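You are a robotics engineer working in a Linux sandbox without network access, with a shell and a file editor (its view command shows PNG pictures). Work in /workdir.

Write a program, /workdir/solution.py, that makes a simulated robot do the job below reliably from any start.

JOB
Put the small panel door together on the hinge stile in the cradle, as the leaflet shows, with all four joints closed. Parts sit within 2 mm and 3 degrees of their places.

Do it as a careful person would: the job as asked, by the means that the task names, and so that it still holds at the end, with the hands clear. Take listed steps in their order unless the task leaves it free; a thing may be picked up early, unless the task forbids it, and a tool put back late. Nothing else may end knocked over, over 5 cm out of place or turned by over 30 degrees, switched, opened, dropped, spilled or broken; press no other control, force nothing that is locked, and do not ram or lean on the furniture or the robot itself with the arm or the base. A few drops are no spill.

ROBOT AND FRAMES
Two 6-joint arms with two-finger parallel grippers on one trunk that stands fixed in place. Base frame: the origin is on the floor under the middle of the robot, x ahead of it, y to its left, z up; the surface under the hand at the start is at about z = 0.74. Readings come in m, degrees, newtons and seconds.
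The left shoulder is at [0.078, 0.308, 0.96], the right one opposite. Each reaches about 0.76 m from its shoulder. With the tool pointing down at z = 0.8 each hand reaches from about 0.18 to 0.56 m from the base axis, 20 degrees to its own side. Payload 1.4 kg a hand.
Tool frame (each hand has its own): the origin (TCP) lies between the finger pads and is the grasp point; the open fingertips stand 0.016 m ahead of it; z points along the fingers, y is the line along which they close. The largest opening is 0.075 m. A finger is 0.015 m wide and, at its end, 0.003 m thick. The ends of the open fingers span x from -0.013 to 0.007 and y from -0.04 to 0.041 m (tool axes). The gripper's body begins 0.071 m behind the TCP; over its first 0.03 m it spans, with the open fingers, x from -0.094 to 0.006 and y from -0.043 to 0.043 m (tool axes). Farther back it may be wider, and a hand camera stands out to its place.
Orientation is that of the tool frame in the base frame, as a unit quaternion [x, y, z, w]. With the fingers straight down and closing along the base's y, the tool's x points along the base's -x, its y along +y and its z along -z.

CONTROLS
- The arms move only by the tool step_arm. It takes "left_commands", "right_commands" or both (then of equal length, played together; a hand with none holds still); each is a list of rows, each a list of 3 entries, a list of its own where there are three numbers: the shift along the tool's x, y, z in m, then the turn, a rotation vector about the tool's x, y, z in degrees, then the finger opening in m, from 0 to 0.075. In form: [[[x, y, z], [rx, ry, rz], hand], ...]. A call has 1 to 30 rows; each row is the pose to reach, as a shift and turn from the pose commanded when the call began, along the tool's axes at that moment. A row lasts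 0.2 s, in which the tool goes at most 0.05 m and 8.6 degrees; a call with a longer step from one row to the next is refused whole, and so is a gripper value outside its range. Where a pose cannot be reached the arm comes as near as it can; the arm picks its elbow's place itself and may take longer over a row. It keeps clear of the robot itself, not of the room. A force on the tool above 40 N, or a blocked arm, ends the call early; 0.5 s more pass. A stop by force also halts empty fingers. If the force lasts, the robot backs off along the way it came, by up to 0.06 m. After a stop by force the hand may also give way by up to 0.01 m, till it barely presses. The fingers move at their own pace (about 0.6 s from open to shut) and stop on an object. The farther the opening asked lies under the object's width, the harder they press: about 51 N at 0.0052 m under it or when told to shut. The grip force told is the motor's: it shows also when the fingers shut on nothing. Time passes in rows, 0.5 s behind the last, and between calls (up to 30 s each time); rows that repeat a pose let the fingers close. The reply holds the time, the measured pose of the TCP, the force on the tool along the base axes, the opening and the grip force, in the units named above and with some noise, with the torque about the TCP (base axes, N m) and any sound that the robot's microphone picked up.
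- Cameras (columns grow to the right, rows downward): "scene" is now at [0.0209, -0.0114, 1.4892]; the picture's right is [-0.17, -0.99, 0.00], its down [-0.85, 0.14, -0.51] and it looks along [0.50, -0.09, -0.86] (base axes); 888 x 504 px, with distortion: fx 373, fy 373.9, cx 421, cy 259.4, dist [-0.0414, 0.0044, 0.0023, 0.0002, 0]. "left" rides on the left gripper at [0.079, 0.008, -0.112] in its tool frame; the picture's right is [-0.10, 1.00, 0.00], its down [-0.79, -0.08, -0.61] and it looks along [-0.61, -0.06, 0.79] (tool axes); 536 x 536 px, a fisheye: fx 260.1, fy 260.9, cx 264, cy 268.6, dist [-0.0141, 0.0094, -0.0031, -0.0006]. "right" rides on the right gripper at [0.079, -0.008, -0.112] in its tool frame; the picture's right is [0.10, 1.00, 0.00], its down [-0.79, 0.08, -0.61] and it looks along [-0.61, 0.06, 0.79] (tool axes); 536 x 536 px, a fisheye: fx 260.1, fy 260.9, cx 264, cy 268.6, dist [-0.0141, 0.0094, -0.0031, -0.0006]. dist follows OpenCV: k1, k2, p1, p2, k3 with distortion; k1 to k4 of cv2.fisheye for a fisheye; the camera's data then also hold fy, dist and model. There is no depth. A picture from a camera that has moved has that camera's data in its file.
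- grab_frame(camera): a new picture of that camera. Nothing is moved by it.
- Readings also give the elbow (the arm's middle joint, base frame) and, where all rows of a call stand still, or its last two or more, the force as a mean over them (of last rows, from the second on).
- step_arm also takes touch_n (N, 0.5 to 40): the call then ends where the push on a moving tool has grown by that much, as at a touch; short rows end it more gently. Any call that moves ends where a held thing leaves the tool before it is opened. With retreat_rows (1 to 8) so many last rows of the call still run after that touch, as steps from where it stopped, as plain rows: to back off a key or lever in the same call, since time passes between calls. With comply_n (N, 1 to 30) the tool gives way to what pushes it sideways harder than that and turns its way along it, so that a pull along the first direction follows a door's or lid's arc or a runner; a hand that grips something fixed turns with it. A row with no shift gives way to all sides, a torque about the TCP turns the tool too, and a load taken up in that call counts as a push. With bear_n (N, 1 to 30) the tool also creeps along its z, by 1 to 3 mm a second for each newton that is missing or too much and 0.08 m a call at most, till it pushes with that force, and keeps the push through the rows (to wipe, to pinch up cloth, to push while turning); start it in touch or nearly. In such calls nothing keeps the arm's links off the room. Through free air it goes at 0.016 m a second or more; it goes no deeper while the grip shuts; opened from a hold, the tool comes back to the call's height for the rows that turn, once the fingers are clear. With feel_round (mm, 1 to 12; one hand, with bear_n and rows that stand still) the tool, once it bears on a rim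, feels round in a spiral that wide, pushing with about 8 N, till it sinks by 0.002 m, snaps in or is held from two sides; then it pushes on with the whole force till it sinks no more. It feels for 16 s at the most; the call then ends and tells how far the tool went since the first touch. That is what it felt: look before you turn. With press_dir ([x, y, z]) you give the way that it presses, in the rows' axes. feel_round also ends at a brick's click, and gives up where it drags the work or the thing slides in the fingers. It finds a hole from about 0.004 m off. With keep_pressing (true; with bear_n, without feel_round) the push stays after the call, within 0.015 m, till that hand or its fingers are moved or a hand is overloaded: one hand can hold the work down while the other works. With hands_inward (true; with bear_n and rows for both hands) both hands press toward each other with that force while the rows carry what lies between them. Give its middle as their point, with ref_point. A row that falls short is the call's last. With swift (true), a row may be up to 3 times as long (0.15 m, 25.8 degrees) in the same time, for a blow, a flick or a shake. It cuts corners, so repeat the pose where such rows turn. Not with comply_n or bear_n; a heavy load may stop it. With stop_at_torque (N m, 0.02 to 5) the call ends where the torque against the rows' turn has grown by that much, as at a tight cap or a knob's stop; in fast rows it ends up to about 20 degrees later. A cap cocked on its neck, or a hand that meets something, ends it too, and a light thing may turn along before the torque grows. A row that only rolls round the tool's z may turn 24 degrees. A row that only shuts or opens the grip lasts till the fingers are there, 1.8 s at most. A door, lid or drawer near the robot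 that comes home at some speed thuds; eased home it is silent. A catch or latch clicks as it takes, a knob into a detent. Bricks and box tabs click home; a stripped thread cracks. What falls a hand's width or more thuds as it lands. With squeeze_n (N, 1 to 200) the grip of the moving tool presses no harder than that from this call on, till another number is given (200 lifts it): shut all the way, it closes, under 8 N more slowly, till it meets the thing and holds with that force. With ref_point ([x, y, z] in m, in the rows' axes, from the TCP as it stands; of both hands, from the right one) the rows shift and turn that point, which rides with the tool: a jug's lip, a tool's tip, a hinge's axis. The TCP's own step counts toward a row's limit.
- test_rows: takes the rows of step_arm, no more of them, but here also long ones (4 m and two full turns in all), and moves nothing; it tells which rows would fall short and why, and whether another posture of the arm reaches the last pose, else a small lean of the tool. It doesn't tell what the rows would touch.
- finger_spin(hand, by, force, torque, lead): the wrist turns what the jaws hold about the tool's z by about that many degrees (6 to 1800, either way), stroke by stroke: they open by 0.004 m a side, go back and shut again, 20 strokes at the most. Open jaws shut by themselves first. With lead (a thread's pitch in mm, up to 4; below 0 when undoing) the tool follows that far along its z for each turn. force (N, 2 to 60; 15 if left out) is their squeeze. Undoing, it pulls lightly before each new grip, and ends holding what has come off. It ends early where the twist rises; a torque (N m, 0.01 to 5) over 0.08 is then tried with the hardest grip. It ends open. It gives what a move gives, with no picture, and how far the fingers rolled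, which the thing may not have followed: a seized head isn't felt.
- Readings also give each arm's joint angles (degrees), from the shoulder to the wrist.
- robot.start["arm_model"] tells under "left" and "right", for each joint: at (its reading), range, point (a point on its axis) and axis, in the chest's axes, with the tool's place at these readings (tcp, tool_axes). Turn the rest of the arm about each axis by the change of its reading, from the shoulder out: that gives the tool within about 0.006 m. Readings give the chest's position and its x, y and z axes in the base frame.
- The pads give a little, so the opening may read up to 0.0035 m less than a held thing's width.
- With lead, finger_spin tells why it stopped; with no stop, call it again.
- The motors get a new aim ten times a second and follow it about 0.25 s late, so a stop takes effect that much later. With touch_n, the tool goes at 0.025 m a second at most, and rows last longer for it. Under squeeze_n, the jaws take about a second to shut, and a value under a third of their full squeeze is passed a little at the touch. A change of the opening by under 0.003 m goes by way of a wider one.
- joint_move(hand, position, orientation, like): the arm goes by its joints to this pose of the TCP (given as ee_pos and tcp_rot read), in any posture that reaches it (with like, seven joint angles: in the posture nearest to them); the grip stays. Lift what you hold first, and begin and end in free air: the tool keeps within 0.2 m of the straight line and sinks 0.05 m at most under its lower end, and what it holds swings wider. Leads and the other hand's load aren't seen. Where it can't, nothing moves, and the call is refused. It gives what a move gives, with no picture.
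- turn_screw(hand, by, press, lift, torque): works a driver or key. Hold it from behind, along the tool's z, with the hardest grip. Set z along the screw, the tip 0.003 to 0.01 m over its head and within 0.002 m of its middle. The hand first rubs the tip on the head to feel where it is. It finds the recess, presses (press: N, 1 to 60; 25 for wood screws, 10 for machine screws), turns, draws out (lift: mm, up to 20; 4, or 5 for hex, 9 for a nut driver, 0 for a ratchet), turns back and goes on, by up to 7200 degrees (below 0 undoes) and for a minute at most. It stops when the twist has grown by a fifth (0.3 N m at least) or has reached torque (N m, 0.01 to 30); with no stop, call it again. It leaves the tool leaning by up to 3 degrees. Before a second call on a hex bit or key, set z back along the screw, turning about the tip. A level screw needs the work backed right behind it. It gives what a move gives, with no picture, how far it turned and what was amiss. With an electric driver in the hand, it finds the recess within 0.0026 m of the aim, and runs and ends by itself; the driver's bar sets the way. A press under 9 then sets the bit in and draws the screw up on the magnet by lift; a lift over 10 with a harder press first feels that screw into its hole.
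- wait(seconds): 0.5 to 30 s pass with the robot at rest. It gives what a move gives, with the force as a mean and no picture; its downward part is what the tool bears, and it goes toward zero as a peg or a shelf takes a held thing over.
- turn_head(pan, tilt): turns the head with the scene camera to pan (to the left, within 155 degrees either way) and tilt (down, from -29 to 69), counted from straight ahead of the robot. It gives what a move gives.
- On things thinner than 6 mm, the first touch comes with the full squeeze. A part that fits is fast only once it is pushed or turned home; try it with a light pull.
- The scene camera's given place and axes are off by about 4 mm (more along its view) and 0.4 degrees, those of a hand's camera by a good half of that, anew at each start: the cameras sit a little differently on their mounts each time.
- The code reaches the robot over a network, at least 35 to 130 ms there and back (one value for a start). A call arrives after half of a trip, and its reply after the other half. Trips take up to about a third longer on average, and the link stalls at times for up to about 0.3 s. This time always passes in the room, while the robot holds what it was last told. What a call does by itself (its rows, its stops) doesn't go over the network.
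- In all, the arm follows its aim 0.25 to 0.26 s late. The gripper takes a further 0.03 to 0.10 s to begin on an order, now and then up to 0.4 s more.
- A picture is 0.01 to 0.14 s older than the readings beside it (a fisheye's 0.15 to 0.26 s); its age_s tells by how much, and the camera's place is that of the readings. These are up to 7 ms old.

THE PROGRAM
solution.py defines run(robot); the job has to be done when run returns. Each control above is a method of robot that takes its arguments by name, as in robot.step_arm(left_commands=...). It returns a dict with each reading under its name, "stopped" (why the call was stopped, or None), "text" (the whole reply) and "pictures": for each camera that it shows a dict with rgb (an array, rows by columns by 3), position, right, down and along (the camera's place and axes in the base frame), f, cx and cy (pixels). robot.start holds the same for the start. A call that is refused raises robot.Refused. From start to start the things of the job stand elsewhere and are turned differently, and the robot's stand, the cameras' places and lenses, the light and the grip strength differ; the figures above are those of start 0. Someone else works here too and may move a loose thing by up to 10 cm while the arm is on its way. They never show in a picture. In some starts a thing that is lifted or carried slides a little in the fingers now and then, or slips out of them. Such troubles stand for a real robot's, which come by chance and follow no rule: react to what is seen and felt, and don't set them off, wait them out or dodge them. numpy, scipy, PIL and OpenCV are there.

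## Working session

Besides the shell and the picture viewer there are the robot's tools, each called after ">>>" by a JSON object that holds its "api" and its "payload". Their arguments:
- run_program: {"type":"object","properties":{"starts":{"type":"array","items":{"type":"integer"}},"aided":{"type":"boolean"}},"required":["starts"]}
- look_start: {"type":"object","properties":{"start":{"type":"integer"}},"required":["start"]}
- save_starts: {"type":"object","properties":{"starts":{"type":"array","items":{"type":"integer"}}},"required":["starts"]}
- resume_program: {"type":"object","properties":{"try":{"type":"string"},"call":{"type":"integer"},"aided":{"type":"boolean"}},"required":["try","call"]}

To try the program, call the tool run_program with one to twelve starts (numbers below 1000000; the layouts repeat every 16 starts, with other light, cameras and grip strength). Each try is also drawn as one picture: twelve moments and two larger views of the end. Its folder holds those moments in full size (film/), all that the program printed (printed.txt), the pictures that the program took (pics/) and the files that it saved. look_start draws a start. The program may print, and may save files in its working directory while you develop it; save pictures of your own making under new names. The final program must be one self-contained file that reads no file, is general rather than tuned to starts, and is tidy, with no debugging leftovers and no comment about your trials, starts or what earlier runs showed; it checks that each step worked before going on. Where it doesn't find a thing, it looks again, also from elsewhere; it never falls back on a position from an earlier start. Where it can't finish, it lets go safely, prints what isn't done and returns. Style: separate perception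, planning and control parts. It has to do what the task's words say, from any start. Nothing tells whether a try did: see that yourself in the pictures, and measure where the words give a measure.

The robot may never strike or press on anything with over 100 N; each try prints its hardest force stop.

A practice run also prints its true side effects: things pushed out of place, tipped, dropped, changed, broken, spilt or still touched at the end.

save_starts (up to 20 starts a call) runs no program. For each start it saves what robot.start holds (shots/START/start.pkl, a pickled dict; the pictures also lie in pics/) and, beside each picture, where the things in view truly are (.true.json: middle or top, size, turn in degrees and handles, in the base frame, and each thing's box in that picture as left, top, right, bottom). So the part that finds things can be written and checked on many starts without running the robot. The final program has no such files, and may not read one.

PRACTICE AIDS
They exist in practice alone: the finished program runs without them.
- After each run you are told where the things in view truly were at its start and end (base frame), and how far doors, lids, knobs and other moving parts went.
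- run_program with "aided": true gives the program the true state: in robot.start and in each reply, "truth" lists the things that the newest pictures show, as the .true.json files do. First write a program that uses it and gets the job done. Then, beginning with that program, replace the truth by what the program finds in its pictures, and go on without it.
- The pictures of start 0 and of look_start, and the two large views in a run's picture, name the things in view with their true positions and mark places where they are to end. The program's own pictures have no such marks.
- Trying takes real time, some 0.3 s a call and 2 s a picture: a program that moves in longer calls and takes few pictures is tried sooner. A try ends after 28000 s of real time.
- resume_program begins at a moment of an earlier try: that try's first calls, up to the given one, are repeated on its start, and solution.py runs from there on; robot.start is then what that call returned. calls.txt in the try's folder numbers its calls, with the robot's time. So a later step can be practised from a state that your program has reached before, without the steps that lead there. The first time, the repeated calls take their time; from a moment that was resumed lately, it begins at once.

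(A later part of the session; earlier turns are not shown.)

```bash
cd /workdir/dev; cat p4_vision.py p5_calib.py
```

```text
# ======================================================================================================
# Perception: pictures, and fitting shapes to them
# ======================================================================================================

def smooth_step(x, lo, hi):
    return np.clip((x - lo) / (hi - lo), 0, 1)


def sample(image, pixels):
    """Bilinear values of an image at an array of pixel positions."""
    flat = pixels.reshape(-1, 2).astype(np.float32)
    padded = np.zeros((-(-max(len(flat), 1) // 1024) * 1024, 2), np.float32)
    padded[:len(flat)] = flat
    values = cv2.remap(image, padded.reshape(-1, 1024, 2), None, cv2.INTER_LINEAR, borderMode=cv2.BORDER_REPLICATE)
    return values.reshape(len(padded), -1)[:len(flat)].reshape(pixels.shape[:-1] + image.shape[2:])


class View:
    """One picture with its camera model, its estimated pose T and maps of what each pixel may show."""

    def __init__(self, picture, table_tint=None):
        self.lens = picture
        along = unit(picture['along'])
        right = unit(picture['right'] - along * (along @ picture['right']))
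        self.read = pose(np.column_stack([right, np.cross(along, right), along]), picture['position'])
        self.T = self.read.copy()
        rgb = picture['rgb'].astype(np.float32)
        self.size = np.array(rgb.shape[1::-1])
        self.free = np.zeros(rgb.shape[:2], np.float32)
        self.free[3:-3, 3:-3] = 1
        if picture['model'] == 'fisheye':
            self.free *= ndimage.binary_erosion(ndimage.binary_fill_holes(cv2.medianBlur(picture['rgb'], 5).max(-1) > 7), iterations=5)
        self.colour = rgb @ np.array([[.33, 1, .5], [.34, -1, .5], [.33, 0, -1]], np.float32)
        soft = np.log(cv2.GaussianBlur(rgb, (0, 0), 0.7) + 3)
        tint = np.dstack([soft[..., 0] - soft[..., 1], soft[..., 2] - soft[..., 1], soft[..., 1]])
        self.tint = self._table_tint(tint) if table_tint is None else table_tint
        self.redness, blueness, light = np.moveaxis(tint - self.tint.astype(np.float32), -1, 0)
        ratio = -blueness / np.maximum(self.redness, 0.05)
        self.table = 1 - smooth_step(self.redness, 0.05, 0.11)
        red = smooth_step(self.redness, 0.28, 0.4) * (1 - smooth_step(ratio, 0.24, 0.36)) * (1 - smooth_step(light, 0.0, 0.3))
        wood = smooth_step(self.redness, 0.12, 0.22) * smooth_step(-blueness, 0.02, 0.08) * (1 - red)
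        glare = smooth_step(rgb[..., 0], 246, 253) * smooth_step(rgb[..., 1] - rgb[..., 2], 10, 25)
        self.table *= 1 - glare
        white = (1 - self.table) * (1 - red) * (1 - wood) * smooth_step(light, -0.6, -0.25)
        self.light = light
        self.maps = np.dstack([np.maximum(wood, glare), red, white]).astype(np.float32)

    def _table_tint(self, tint):
        """The colour of the green bench top, against which all other colours are judged."""
        usable = tint[(self.free > 0) & (tint[..., 2] > np.log(45))]
        green = usable[:, 0] + 0.5 * usable[:, 1]
        return np.median(usable[green < np.percentile(green, 4) + 0.03], axis=0)

    def image_of(self, points):
        """Pixels of points given in the camera's own frame."""
        lens, k = self.lens, [float(k) for k in self.lens['dist']]
        x, y, z = np.moveaxis(points, -1, 0)
        if lens['model'] == 'fisheye':
            r = np.sqrt(x * x + y * y) + 1e-12
            t = np.minimum(np.arctan2(r, z), 1.6)
            s = t * (1 + t * t * (k[0] + t * t * (k[1] + t * t * (k[2] + t * t * k[3])))) / r
            u, v = x * s, y * s
        else:
            z = np.maximum(z, np.sqrt(x * x + y * y) / 2.2 + 1e-9)
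            x, y = x / z, y / z
            r2 = x * x + y * y
            s = 1 + r2 * (k[0] + r2 * (k[1] + r2 * k[4]))
            u, v = x * s + 2 * k[2] * x * y + k[3] * (r2 + 2 * x * x), y * s + k[2] * (r2 + 2 * y * y) + 2 * k[3] * x * y
        return np.stack([lens['f'] * u + lens['cx'], lens['fy'] * v + lens['cy']], -1)

    def project(self, points):
        return self.image_of((points - self.T[:3, 3]) @ self.T[:3, :3])

    def rays(self, pixels):
        """Unit directions in the base frame through the pixels."""
        lens = self.lens
        K = np.array([[lens['f'], 0, lens['cx']], [0, lens['fy'], lens['cy']], [0, 0, 1.0]])
        undistort = cv2.fisheye.undistortPoints if lens['model'] == 'fisheye' else cv2.undistortPoints
        flat = undistort(np.asarray(pixels, float).reshape(-1, 1, 2), K, np.asarray(lens['dist'], float))[:, 0]
        d = np.column_stack([flat, np.ones(len(flat))])
        return d / np.linalg.norm(d, axis=1, keepdims=True) @ self.T[:3, :3].T

    def on_plane(self, pixels, z):
        d = self.rays(pixels)
        return self.T[:3, 3] + d * ((z - self.T[2, 3]) / np.minimum(d[:, 2], -1e-3))[:, None]

    def paint(self, outlines, margin=0):
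        """A mask of the convex outlines, which are given as pixels."""
        mask = np.zeros(self.free.shape, np.uint8)
        for pixels in outlines:
            cv2.fillConvexPoly(mask, cv2.convexHull(np.round(pixels * 16).astype(np.int32)), 1, shift=4)
        return cv2.dilate(mask, cv2.getStructuringElement(cv2.MORPH_ELLIPSE, (2 * margin + 1,) * 2))

    def cover(self, outlines, margin):
        """Marks the convex outlines, given as pixels, as hidden."""
        self.free *= 1 - self.paint(outlines, margin)

    def unhidden(self, points, bodies):
        seen = np.ones(len(points), bool)
        for body in bodies:
            seen[seen] = ~body.hides(self.T[:3, 3], points[seen])
        return seen


class Edges:
    """The edge points of one body that a view should show, and what is to be expected across each."""

    def __init__(self, view, body, bodies, spacing=4.0, masked=True):
        self.view, self.body = view, body
        shape, R, eye = body.shape, body.T[:3, :3], view.T[:3, 3]
        points = apply(body.T, shape.points)
        sight = eye - points
        sight /= np.linalg.norm(sight, axis=1, keepdims=True)
        n1, n2 = shape.n1 @ R.T, shape.n2 @ R.T
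        f1, f2 = (n1 * sight).sum(1), (n2 * sight).sum(1)
        pixels = view.project(points)
        tangent = view.project(points + 1.5 * MM * shape.along @ R.T) - pixels
        pitch = np.linalg.norm(tangent, axis=1) + 1e-6
        stride = 2 ** np.round(np.log2(np.maximum(spacing / pitch, 1))).astype(int)
        keep = (shape.order % stride == 0) & (pitch > 0.25) & np.where(shape.convex, np.maximum(f1, f2), np.minimum(f1, f2)).clip(0).astype(bool)
        if masked:
            keep &= sample(view.free, pixels) > 0.99
        keep[keep] = view.unhidden((points + 0.15 * MM * (n1 + n2))[keep], bodies)
        self.index = np.flatnonzero(keep)
        self.local, self.pixels, self.material = shape.points[keep], pixels[keep], shape.material[keep]
        self.tangent = tangent[keep] / pitch[keep, None]
        self.normal = self.tangent[:, ::-1] * [1, -1]
        points, n1, n2, convex = points[keep], n1[keep], n2[keep], shape.convex[keep]

        def across(direction):
            return np.sign(((view.project(points + 0.1 * MM * direction) - self.pixels) * self.normal).sum(1))

        self.dark = across(shape.dark[keep] @ R.T) * shape.dark[keep].any(1)
        outline = ~convex | (np.minimum(f1, f2)[keep] <= 0.03)
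        self.outward = across(np.where(convex[:, None], n1 + n2, -n1)) * outline * (self.dark == 0)
        self.grazing = np.minimum(np.abs(f1), np.abs(f2))[keep]

    def __len__(self):
        return len(self.local)

    def measure(self, reach):
        """Finds, within reach pixels across each edge point, the strongest steps of colour."""
        view = self.view
        offsets = np.arange(-reach - 2, reach + 2.01, 0.5)
        across = self.pixels[:, None] + offsets[:, None] * self.normal[:, None]
        strip = across[:, :, None] + np.array([-1.4, 0, 1.4])[:, None] * self.tangent[:, None, None]
        colour = sample(view.colour, strip).mean(2)
        step = colour[:, 3:-1] - colour[:, 1:-3] + 0.6 * (colour[:, 4:] - colour[:, :-4])
        size = np.sqrt((step ** 2) @ np.array([1, 2.5, 1.5], np.float32))
        peak = (size[:, 1:-1] > size[:, :-2]) & (size[:, 1:-1] >= size[:, 2:])
        bend = np.minimum(size[:, :-2] - 2 * size[:, 1:-1] + size[:, 2:], -1e-6)
        place = offsets[3:-3] + 0.25 * np.clip((size[:, :-2] - size[:, 2:]) / bend, -1, 1)
        contrast = size[:, 1:-1] / (colour[:, 3:-3, 0] + 30)
        strength = contrast ** 2 / (contrast ** 2 + 0.2 ** 2)
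        kind = np.take_along_axis(sample(view.maps, across), self.material[:, None, None], 2)[..., 0]
        leaving = (kind[:, :-6] - kind[:, 6:]) * self.outward[:, None]
        inner = np.where(self.outward[:, None] > 0, kind[:, :-6], kind[:, 6:])
        factor = np.where(self.outward[:, None] != 0, np.clip(0.15 + 0.35 * inner + 0.5 * leaving, 0.02, 1),
                          0.1 + 0.4 * np.minimum(kind[:, :-6], kind[:, 6:]))
        darker = -step[:, 1:-1, 0] * self.dark[:, None]
        factor = np.where(self.dark[:, None] != 0, np.where(darker > 0, 0.9, 0.02), factor)
        self.strength = strength * factor * peak * (sample(view.free, across[:, 3:-3]) > 0.99)
        best = np.argsort(-self.strength, axis=1)[:, :4]
        self.strength, self.place = np.take_along_axis(self.strength, best, 1), np.take_along_axis(place, best, 1)

    def residuals(self, width):
        """Distance to the likeliest step across each point, and how far it can be trusted."""
        points = apply(self.body.T, self.local)
        gap = self.place - ((self.view.project(points) - self.pixels) * self.normal).sum(1)[:, None]
        weight = self.strength * np.exp(-0.5 * (gap / width) ** 2)
        best = weight.argmax(1)[:, None]
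        return points, np.take_along_axis(gap, best, 1)[:, 0], np.take_along_axis(weight, best, 1)[:, 0]

    def gradient(self, points):
        """Pixels across the edge per metre that a point moves along the base axes."""
        here = self.view.project(points)
        return np.stack([((self.view.project(points + 1e-5 * e) - here) * self.normal).sum(1) for e in np.eye(3)], 1) / 1e-5

    def support(self):
        """Mean agreement of the outline and the slot rims with the picture, from 0 to 1."""
        telling = (self.outward != 0) | (self.dark != 0)
        return float(self.residuals(0.8)[2][telling].mean()) if telling.any() else 0.0


class Fit:
    """Adjusts the poses of bodies and views together until the bodies' edges match the pictures."""

    def __init__(self, views, bodies, others=()):
        self.views, self.bodies, self.all = list(views), list(bodies), list(bodies) + list(others)
        self.nodes, self.priors, self.edges = [], [], []

    def loosen(self, node, cov, T=None, base=None):
        """Lets a pose vary about T, which is given in the frame of base if there is one."""
        if node not in self.nodes:
            self.nodes.append(node)
        if T is None:
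            T = node.T.copy() if base is None else inv(base.T) @ node.T
        self.priors.append((node, base, T, np.linalg.inv(cov)))
        return self

    def _columns(self, node):
        start = 6 * self.nodes.index(node)
        return slice(start, start + 6)

    def _step(self, width):
        n = 6 * len(self.nodes)
        H, g = np.zeros((n, n)), np.zeros(n)
        for edges in self.edges:
            points, gap, weight = edges.residuals(width)
            slope = edges.gradient(points)
            J = np.zeros((len(points), n))
            for node, sign in ((edges.body, 1), (edges.view, -1)):
                if node in self.nodes:
                    J[:, self._columns(node)] = sign * np.hstack([slope, np.cross(points - node.T[:3, 3], slope)])
            weighted = J.T * weight / max(width, 0.8) ** 2
            H += weighted @ J
            g += weighted @ gap
        self.seen = H.copy()
        self.strain = 0.0
        for node, base, T, information in self.priors:
            error = difference(T if base is None else base.T @ T, node.T)
            J = np.zeros((6, n))
            J[:, self._columns(node)] = np.eye(6)
            if base in self.nodes:
                lever = skew(node.T[:3, 3] - base.T[:3, 3])
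                J[:, self._columns(base)] = -np.block([[np.eye(3), -lever], [np.zeros((3, 3)), np.eye(3)]])
            H += J.T @ information @ J
            g += J.T @ information @ error
            self.strain += error @ information @ error
        self.cov = np.linalg.inv(H)
        for node, d in zip(self.nodes, (self.cov @ g).reshape(-1, 6)):
            node.T = nudged(node.T, d)

    def solve(self, widths=(3, 2, 1.2, 0.8)):
        for width in widths:
            self.edges = [e for v in self.views for b in self.bodies if len(e := Edges(v, b, self.all))]
            for edges in self.edges:
                edges.measure(np.ceil(2.5 * width))
            for _ in range(4):
                self._step(width)
        return self

    def support(self, body=None, view=None):
        """Agreement with the pictures, from 0 to 1, and the number of edge points it rests on."""
        chosen = [e for e in self.edges if body in (None, e.body) and view in (None, e.view)]
        counts = [np.count_nonzero((e.outward != 0) | (e.dark != 0)) for e in chosen]
        return sum(e.support() * n for e, n in zip(chosen, counts)) / max(sum(counts), 1), sum(counts)

    def covariance(self, node):
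        return self.cov[self._columns(node), self._columns(node)]


def search(node, cov, views, bodies, others=(), keep=3, seed=0):
    """Coarse poses for one view or one body, drawn from cov, at which the bodies' colours match the pictures best."""
    random, origin = np.random.default_rng(seed), node.T[:3, 3]
    root, sets = np.linalg.cholesky(cov), []
    for view, body in itertools.product(views, bodies):
        edges = Edges(view, body, [*bodies, *others], spacing=7.0, masked=False)
        rim = edges.outward != 0
        if rim.any():
            sets.append((view, apply(body.T, edges.local[rim]), (edges.normal * edges.outward[:, None])[rim], edges.material[rim]))
    if not sets:
        return [node.T.copy()]
    blurred = {}

    def score(draws, blur):
        d = draws @ root.T
        moves = np.tile(np.eye(4), (len(d), 1, 1))
        moves[:, :3, :3] = Rotation.from_rotvec(d[:, 3:]).as_matrix()
        moves[:, :3, 3] = origin + d[:, :3] - moves[:, :3, :3] @ origin
        if node in views:
            moves = np.linalg.inv(moves)
        total = -0.15 * (draws ** 2).sum(1)
        for view, points, outward, material in sets:
            pixels = view.image_of(place(inv(view.T) @ moves, points).astype(np.float32))
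            if (view, blur) not in blurred:
                blurred[view, blur] = cv2.GaussianBlur((view.maps - 0.4) * view.free[..., None], (0, 0), blur)
            inner, outer = (sample(blurred[view, blur], pixels + np.float32(s * blur * outward))[:, np.arange(len(points)), material] for s in (-1.2, 1.2))
            total = total + (inner - 0.8 * outer).sum(1)
        return total

    draws = np.vstack([np.zeros(6), random.normal(size=(900, 6)) * random.uniform(0.4, 1.3, (900, 1))])
    for blur, scale, survivors in ((5.0, 0.35, 16), (3.0, 0.2, 12), (3.0, 0.1, 10), (1.6, 0.06, 10), (1.6, 0.03, 10)):
        best = draws[np.argsort(-score(draws, blur))[:survivors]]
        draws = np.vstack([best, np.repeat(best, 25, 0) + scale * random.normal(size=(25 * survivors, 6))])
    found = []
    for draw in draws[np.argsort(-score(draws, 1.6))[:60]]:
        if len(found) < keep and all(np.linalg.norm(draw - other) > 0.3 for other in found):
            found.append(draw)
    return [nudged(node.T, root @ draw) for draw in found]


# ======================================================================================================
# Perception: where the hands truly are
# ======================================================================================================

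class Calibration:
    """Kalman estimate of how an arm differs from its readings: its base, its joints' zeros and sag, its camera's seat."""

    SIGMA = np.concatenate([np.full(3, 9 * MM), np.full(2, 0.9 * DEG), np.array([1, 1.2, 1.2, 2.5, 2.2, 2.2]) * DEG,
                            np.array([.5, .5, .5, .5, .4, .4]) * DEG, np.full(3, 1.6 * MM), np.full(3, 0.25 * DEG)])
    PLAY = np.array([0.3, 0.15, 0.15, 0.3, 0.35, 0.35]) * DEG

    def __init__(self, side):
        self.side, self.P, self.postures = side, np.diag(self.SIGMA ** 2), []
        self.local = np.eye(4)
        self._set(np.zeros(len(self.SIGMA)))

    def _set(self, x):
        self.x = x
        foot = np.array([.06, .3 * SIDES[self.side], .9])
        self.base = self.local @ shifted(turned(np.eye(4), [x[3], x[4], 0], foot), x[:3])
        self.mount = nudged(camera_mount(self.side), x[17:23])

    def bend(self, q):
        """True joint angles less those read."""
        pitch, swing = q[..., 1:4].sum(-1), q[..., 4] - np.pi / 2
        reach = np.sin(pitch) * (1 + np.cos(swing)) / 2
        load = np.stack([np.sin(q[..., 1]), np.sin(q[..., 1] + q[..., 2] - FOREARM_SET), reach, np.tanh(6 * reach),
                         np.tanh(4 * np.sin(swing) * np.cos(pitch)), np.tanh(4 * np.sin(pitch) * np.sin(q[..., 5]))], -1)
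        return self.x[5:11] + (load * self.x[11:17]) @ np.eye(6)[[1, 2, 3, 3, 4, 5]]

    def tool(self, q):
        return self.base @ forward(self.side, q + self.bend(q))

    def camera(self, q):
        return self.tool(q) @ self.mount

    def joints(self, T):
        """Readings at which the tool truly has the pose, or each of a stack of poses."""
        q = joints(self.side, inv(self.base) @ T)
        return q - self.bend(q - self.bend(q))

    def _sensitivity(self, q):
        x, here, columns = self.x, self.camera(q), []
        for step in np.eye(len(x)) * 1e-5:
            self._set(x + step)
            columns.append(difference(self.camera(q), here) / 1e-5)
        self._set(x)
        return np.array(columns).T

    def doubt(self, q):
        """Covariance of the camera's predicted pose."""
        H, J = self._sensitivity(q), jacobian(self.side, q, self.camera(q)[:3, 3])
        return H @ self.P @ H.T + (J * self.PLAY ** 2) @ J.T + spread(1.0, 0.12)

    def correct(self, q=None, T=None):
        """Makes the camera's pose at q come out as T, for moves near q; with no arguments, undoes that."""
        self.local = np.eye(4) if q is None else T @ inv(self.camera(q)) @ self.local
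        self._set(self.x)

    def learn(self, q, T, cov):
        """Takes in a camera pose that was fitted with doubt(q) as its prior, once for each posture."""
        self.correct()
        if all(np.abs(q - seen).max() > 8 * DEG for seen in self.postures):
            self.postures.append(q)
            prior = self.doubt(q)
            gain = self.P @ self._sensitivity(q).T @ np.linalg.inv(prior)
            self._set(self.x + gain @ difference(T, self.camera(q)))
            self.P = self.P - gain @ (prior - cov) @ gain.T
        self.correct(q, T)
```

```bash
cd /workdir/dev; cat p6_survey.py p6z_sight.py
```

```text
# ======================================================================================================
# Perception: finding things on the bench
# ======================================================================================================

def find_bench(view):
    """Corners of the green bench top."""
    green = ndimage.binary_opening((view.table * view.free > 0.5) & (view.light > -1.1), iterations=3)
    labels, count = ndimage.label(green)
    if not count:
        raise Trouble('the bench is not in view')
    areas = np.bincount(labels.ravel())[1:]
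    pixels = np.argwhere(np.isin(labels, 1 + np.flatnonzero(areas > 0.06 * areas.max())))[::3, ::-1]
    points = view.on_plane(pixels, TABLE_Z)
    points = points[np.hypot(points[:, 0], points[:, 1]) < 1.3]
    return points[cv2.convexHull(points[:, :2].astype(np.float32), returnPoints=False)[:, 0]]


def inside_bench(bench, points):
    """How far inside the bench's rim each of the points lies."""
    sides = (np.roll(bench, -1, 0) - bench)[:, :2]
    inward = sides[:, ::-1] * [-1, 1] / np.linalg.norm(sides, axis=1, keepdims=True)
    return (points[..., :2] @ inward.T - (bench[:, :2] * inward).sum(1)).min(-1)


class Clues:
    """For each pixel and material of a view, how much it speaks for or against a thing not yet known."""

    def __init__(self, view, known, bench):
        self.view = view
        claimed = np.zeros(view.maps.shape, np.float32)
        for body in known:
            outlines = [view.project(apply(body.T, wire(corners))) for corners in body.shape.corners]
            for material, pixels in zip(body.shape.materials, outlines):
                claimed[..., material] = np.maximum(claimed[..., material], view.paint([pixels], 1))
            if body.shape is LEAFLET_STAND:
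                claimed[..., WOOD] = np.maximum(claimed[..., WOOD], 0.6 * view.paint(outlines))
        grid = np.stack(np.meshgrid(*[np.arange(1, n, 3) for n in view.size]), -1)
        over_bench = inside_bench(bench, view.on_plane(grid, TABLE_Z)).reshape(grid.shape[:2]) > 0.003
        over_bench = cv2.resize(over_bench.astype(np.float32), tuple(view.size), interpolation=cv2.INTER_NEAREST)
        against = (1 - view.maps) * ((0.4 + 1.1 * view.table) * (1 - claimed.max(-1)))[..., None]
        self.gain = ((view.maps * (1 - claimed) * over_bench[..., None] - against) * view.free[..., None]).astype(np.float32)

    def rate(self, shape, poses):
        """Share of the shape's skin that would account for unexplained pixels, for each of a stack of poses."""
        seen = inv(self.view.T) @ poses
        points, eyes = place(seen, shape.skin).astype(np.float32), np.linalg.inv(seen)[:, :3, 3]
        facing = (eyes @ shape.skin_normal.T - (shape.skin * shape.skin_normal).sum(1)) / np.sqrt((points ** 2).sum(-1))
        gain = sample(self.gain, self.view.image_of(points))[:, np.arange(len(shape.skin)), shape.skin_material]
        return 3 * (gain * np.maximum(facing, 0)).mean(1)


def overlap(shape, poses, bodies):
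    """How deep the shape would stick in the bench or the bodies, for each of a stack of poses."""
    points = place(poses, np.vstack([shape.skin[:120], *shape.corners]))
    depth = (TABLE_Z - points[..., 2]).max(1)
    for body in bodies:
        depth = np.maximum(depth, -body.distance(points).min(1))
    return np.maximum(depth, 0)


def lies_under(part, bodies):
    """Whether lifting the part would take another one along."""
    lifted = np.array([shifted(part.T, height * UP) for height in (0.015, 0.03)])
    return overlap(part.shape, lifted, [body for body in bodies if body.shape in (RAIL, PANEL, STILE)]).max() > 2 * MM


def spun(poses, yaw, shift):
    """Each of a stack of poses turned about the vertical through its origin, and shifted."""
    moved = poses.copy()
    moved[:, :3, :3] = Rotation.from_rotvec(np.outer(yaw, UP)).as_matrix() @ poses[:, :3, :3]
    moved[:, :3, 3] += shift
    return moved


def rough_poses(clues, shape, known, near=None, keep=8):
    """Resting poses at which a shape would account for most of what the views leave unexplained."""
    random, first, count = np.random.default_rng(0), clues[0], 1500 * (2 + len(STANCES[shape]))
    seeds = np.argwhere(first.gain[..., np.unique(shape.materials)].max(-1) > 0.3)[:, ::-1]
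    if near is not None and len(seeds):
        seeds = seeds[np.linalg.norm(first.view.on_plane(seeds, near[0][2]) - near[0], axis=1) < near[1]]
    if not len(seeds):
        return []
    kinds = random.integers(len(STANCES[shape]), size=count)
    poses = np.array(STANCES[shape])[kinds]
    spots = first.view.on_plane(random.choice(seeds, count), poses[:, 2, 3])
    poses = spun(poses, random.uniform(0, 2 * np.pi, count), spots * [1, 1, 0])
    aside = np.einsum('kij,kj->ki', poses[:, :3, :3], random.choice(shape.skin, count)) * [0.8, 0.8, 0]
    poses[::3, :3, 3] += aside[::3]

    def rate(stack):
        return np.concatenate([np.mean([c.rate(shape, stack[i:i + 1000]) for c in clues], 0) for i in range(0, len(stack), 1000)])

    def distinct(poses, scores, kinds, limit):
        chosen, ends = [], place(poses, np.diag(shape.bounds[1]))
        for i in np.argsort(-scores)[:600]:
            middle, axes = poses[chosen, :3, 3] - poses[i, :3, 3], ends[chosen] - ends[i]
            if not ((kinds[chosen] == kinds[i]) & (np.linalg.norm(middle, axis=1) < 0.012) & (np.linalg.norm(axes, axis=2).max(1, initial=0) < 0.03)).any():
                chosen.append(i)
        return chosen[:limit]

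    chosen = distinct(poses, rate(poses), kinds, 60)
    poses, kinds = poses[chosen], kinds[chosen]
    for scale in (1, 1, 0.5, 0.5, 0.25, 0.12):
        steps = random.normal(size=(len(poses), 16, 3)) * scale * (np.arange(16) > 0)[:, None]
        trials = spun(np.repeat(poses, 16, 0), 8 * DEG * steps[..., 2].ravel(), (steps * [0.008, 0.008, 0]).reshape(-1, 3))
        scores = rate(trials).reshape(-1, 16)
        poses, scores = trials.reshape(-1, 16, 4, 4)[np.arange(len(poses)), scores.argmax(1)], scores.max(1)
    scores -= 15 * np.maximum(overlap(shape, poses, known) - 3 * MM, 0)
    return list(poses[distinct(poses, scores, kinds, keep)])


def lies_square(T, shape):
    return np.abs(T[2, :3]).max() > 0.998 and abs((shape.corners @ T[2, :3]).min() + T[2, 3] - TABLE_Z) < 2 * MM


def find(name, shape, views, known, bench, near=None, least=0.6):
    """The body of that shape which best accounts for what the known ones leave unexplained, or None."""
    clues, best = [Clues(view, known, bench) for view in views], (least, None)
    for T in rough_poses(clues, shape, known, near):
        body, square = Body(name, shape, T), lies_square(T, shape) or shape is LEAFLET
        fit = Fit(views, [body], known).loosen(body, spread([5, 5, 0.5], [0.5, 0.5, 4]) if square else spread([8, 8, 6], [8, 8, 5])).solve()
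        body.cov = fit.covariance(body) + (spread([2, 2, 0.3], [0.3, 0.3, 0.5]) if square else spread(3, 3))
        share = np.mean([c.rate(shape, body.T[None])[0] for c in clues])
        score = share + fit.support()[0] + 0.08 * square - 15 * max(overlap(shape, body.T[None], known)[0] - 3 * MM, 0)
        body.dbg = (share, *fit.support(), score)  #D
        body.doubtful = score < 1.5 or not square
        if score > best[0]:
            best = score, body
    return best[1]


def agreement(view, body, bodies):
    """The share of a body's visible skin that has its colour in the view; 1 where too little of it is visible."""
    shape = body.shape
    points = apply(body.T, shape.skin + 0.3 * MM * shape.skin_normal)
    facing = (directions(view.T[:3, 3] - points) * (shape.skin_normal @ body.T[:3, :3].T)).sum(1)
    pixels = view.project(points)
    seen = (facing > 0.25) & (sample(view.free, pixels) > 0.99) & view.unhidden(points, bodies)
    if seen.sum() < 8:
        return 1.0
    colours = sample(view.maps, pixels[seen])
    colours[:, WHITE] = 1 - sample(view.table, pixels[seen])
    return float(np.minimum(2 * colours[np.arange(seen.sum()), shape.skin_material[seen]], 1).mean())


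def groove_marks(view, rail, bodies):
    """For the rail's +x and -x face: how striped it looks, and how much that counts."""
    marks, across = [], np.linspace(-7.5, 7.5, 13) * MM
    for s in (1, -1):
        points = apply(rail.T, [[(s * 22.6 * MM, y, z) for y in across] for z in np.linspace(-46, 46, 16) * MM])
        pixels = view.project(points)
        seen = (view.unhidden(points.reshape(-1, 3), bodies).reshape(points.shape[:2]) & (sample(view.free, pixels) > 0.99)).all(1)
        along = unit(pixels[-1, 6] - pixels[0, 6])
        span = np.abs((pixels[:, -1] - pixels[:, 0]) @ (along[::-1] * [1, -1]))
        seen &= span > 3
        if seen.sum() < 4:
            marks.append((0.0, 0.0))
            continue
        profile = np.median(np.log(sample(view.colour, pixels[seen])[..., 0] + 5), 0)
        lips = np.interp(np.arange(13), [1.5, 10.5], [profile[1:3].mean(), profile[10:12].mean()])
        marks.append(((lips - profile)[4:9].max(), seen.mean() * min(span[seen].mean() / 10, 1) ** 2))
    return np.array(marks)


class Sight:
    """Keeps the poses of the things on the bench, of the hands and of what they hold up to date."""

    def __init__(self, robot, arms):
        self.robot, self.arms = robot, arms
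        self.bodies, self.bench, self.scene, self.tints, self.stocked = [], None, None, {}, False

    def named(self, name):
        return next((body for body in self.bodies if body.name == name), None)

    def besides(self, *excluded):
        return [body for body in self.bodies if body not in excluded]

    def take(self, camera):
        """A new view in which the arms are masked."""
        view = View(self.robot.grab_frame(camera=camera)['pictures'][camera], self.tints.get(camera))
        self.tints[camera], view.arm = view.tint, self.arms.get(camera)
        if view.arm:
            view.q = joints(camera, view.read @ inv(camera_mount(camera)))
            view.T = view.arm.calibration.camera(view.q)
            view.cover([view.image_of(apply(inv(camera_mount(camera)), wire(piece))) for piece in hand_outline(view.arm.width)], 3)
        return view

    def mask_arms(self, view):
        shell = Rotation.random(40, random_state=0).apply(EX)
        for arm in self.arms.values():
            if arm is not view.arm:
                centres, radii = (np.concatenate(v) for v in zip(arm.links(), (apply(arm.tool, CAMERA_BALLS[:, :3]), CAMERA_BALLS[:, 3])))
                pieces = [apply(arm.tool, wire(piece)) for piece in hand_outline(arm.width)] + list(centres[:, None] + radii[:, None, None] * shell)
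                ahead = [(piece - view.T[:3, 3]) @ view.T[:3, 2] > 0.01 for piece in pieces]
                view.cover([view.project(piece[keep]) for piece, keep in zip(pieces, ahead) if keep.sum() > 3], 4)
        return view

    def loads(self):
        return [arm.held for arm in self.arms.values() if arm.load]

    def overview(self):
        """A new view from the head, set in line with what is known."""
        self.scene = self.mask_arms(self.take('scene'))
        if self.bench is None:
            self.bench = find_bench(self.scene)
        Fit([self.scene], self._landmarks()).loosen(self.scene, spread(4, 0.4)).solve()
        return self.scene

    def discover(self, name, views, near=None):
        """Searches the views for a thing. If it is there, that replaces what was known of it."""
        old, filled = self.named(name), name == 'panel rest' and not self.stocked
        known = self.besides(old) + self.loads()
        body = find(name, FULL_REST if filled else THINGS[name], views, known, self.bench, near)
        note('discover', name, body and (np.round(body.dbg, 2).tolist(), body.T[:3, 3] / MM, body.T[2, :3] * 10))  #D
        if body is None:
            return None
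        body.shape = LEAFLET_STAND if name == 'leaflet' else THINGS[name]
        if name == 'cradle':
            body.T = frame([*body.T[:2, 3], STANCES[CRADLE][0][2, 3]], UP, body.T[:3, 1] * np.sign(body.T[0, 1]))
        self.bodies = self.besides(old) + [body]
        if filled:
            self.stocked = True
            self.bodies += [Body(part, THINGS[part], body.T @ pose(None, SLOTS[THINGS[part]]), spread([4, 2, 0.5], [1.5, 0.3, 1], body.T))
                            for part in ('panel', 'stile')]
        return body

    def missing(self):
        return [name for name in THINGS if not self.named(name) and name not in [load.name for load in self.loads()]]

    def take_stock(self, views):
        """Drops what is no longer where it was, and searches the views for all that is missing."""
        shares = {body: agreement(views[0], body, self.bodies + self.loads()) for body in self._landmarks(self.named('cradle'))}
        note('stock', ' '.join(f'{b.name}:{s:.2f}' for b, s in shares.items()))  #D
        doubted = [body for body, share in shares.items() if share < 0.7]
        self.bodies = self.besides(*doubted)
        for name in THINGS:
            if name in self.missing() and (self.stocked or name not in ('panel', 'stile')):
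                self.discover(name, views)
        self.bodies += [body for body in doubted if shares[body] > 0.45 and not self.named(body.name)]

    def confirms(self, body, fit):
        """Whether the pictures of a fit show the body where it is thought to be."""
        support, count = fit.support(body)
        share = min(agreement(view, body, fit.all) for view in fit.views)
        note('  confirms', body.name, round(support, 2), count, round(share, 2))  #D
        return share > 0.75 and (support > 0.25 or count < 12)

    def _landmarks(self, *excluded):
        return [body for body in self.besides(*excluded) if body.shape is not LEAFLET_STAND]

    @staticmethod
    def _best_start(node, cov, views, bodies, others, T):
        """Moves the node to the one of its own and the searched poses from which a fit ends best."""
        def fitted(start):
            node.T = start
            fit = Fit(views, bodies, others).loosen(node, cov, T).solve((3, 1.5))
            support, count = fit.support()
            return support * count - 0.3 * fit.strain, node.T, support

        expected = node.T
        trials = [fitted(expected)]
        if trials[0][2] < 0.5 or np.trace(cov[:3, :3]) > (9 * MM) ** 2:
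            node.T = expected
            trials += [fitted(start) for start in search(node, cov, views, bodies, others, keep=2)]
        node.T = max(trials, key=lambda trial: trial[0])[1]

    def look(self, arms, unsure=()):
        """Takes a picture with each of the arms' cameras and fits everything in them. Returns the fit."""
        views, priors = [self.take(arm.side) for arm in arms], {}
        for view in views:
            calibration = view.arm.calibration
            local = calibration.local
            priors[view] = calibration.doubt(view.q), inv(local) @ view.T
            self.mask_arms(view)
            self._best_start(view, priors[view][0], [view], self._landmarks(*unsure), [*unsure, *self.loads()], priors[view][1])
        held = {view: view.arm.load.at(view.T @ inv(view.arm.calibration.mount) @ view.arm.load.T) for view in views if view.arm.load}
        things = self._landmarks() + list(held.values())
        others = [body for body in self.bodies if body not in things] + [arm.held for arm in self.arms.values() if arm.load and arm not in arms]
        before = {body: body.T for body in things}
        for view, body in held.items():
            body.cov = np.kron(np.eye(2), view.arm.tool[:3, :3]) @ body.cov @ np.kron(np.eye(2), view.arm.tool[:3, :3].T)
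        for body in things:
            if body in unsure or body in held.values() and np.trace(body.cov[:3, :3]) > (3 * MM) ** 2:
                self._best_start(body, body.cov, views, [body], [b for b in things + others if b is not body], body.T)
        fit = Fit(views, things, others)
        for view in views:
            fit.loosen(view, *priors[view])
        for body in self._landmarks(self.named('cradle')):
            fit.loosen(body, body.cov, before[body])
        for view, body in held.items():
            fit.loosen(body, body.cov, inv(view.arm.calibration.mount) @ view.arm.load.T, view)
        fit.solve((2, 1.2, 0.8))
        for body in self._landmarks(self.named('cradle')):
            if fit.support(body)[0] > 0.3:
                body.cov = fit.covariance(body) + spread(0.7, 0.3)
            else:
                body.T = before[body]
        for view in views:
            view.arm.calibration.learn(view.q, view.T, fit.covariance(view))
        for view, body in held.items():
            view.arm.load.T = view.arm.calibration.mount @ inv(view.T) @ body.T
            view.arm.load.cov = spread(1.2, 0.8)
            view.arm.load.doubtful = not self.confirms(body, fit)
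        for body in self.bodies:
            if body.shape is RAIL and fit.support(body)[0] > 0.4:
                body.marks += [groove_marks(view, body, things) for view in views]
        dump_faces(self, fit)  #D
        note('look', [a.side[0] for a in arms], [f'{difference(v.T, priors[v][1]) / ([MM] * 3 + [DEG] * 3)}' for v in views], ' '.join(f'{b.name[:1] + b.name[-1]}:{fit.support(b)[0]:.2f}/{fit.support(b)[1]}' for b in things if fit.support(b)[1]))  #D
        snap(fit)  #D
        return fit
```

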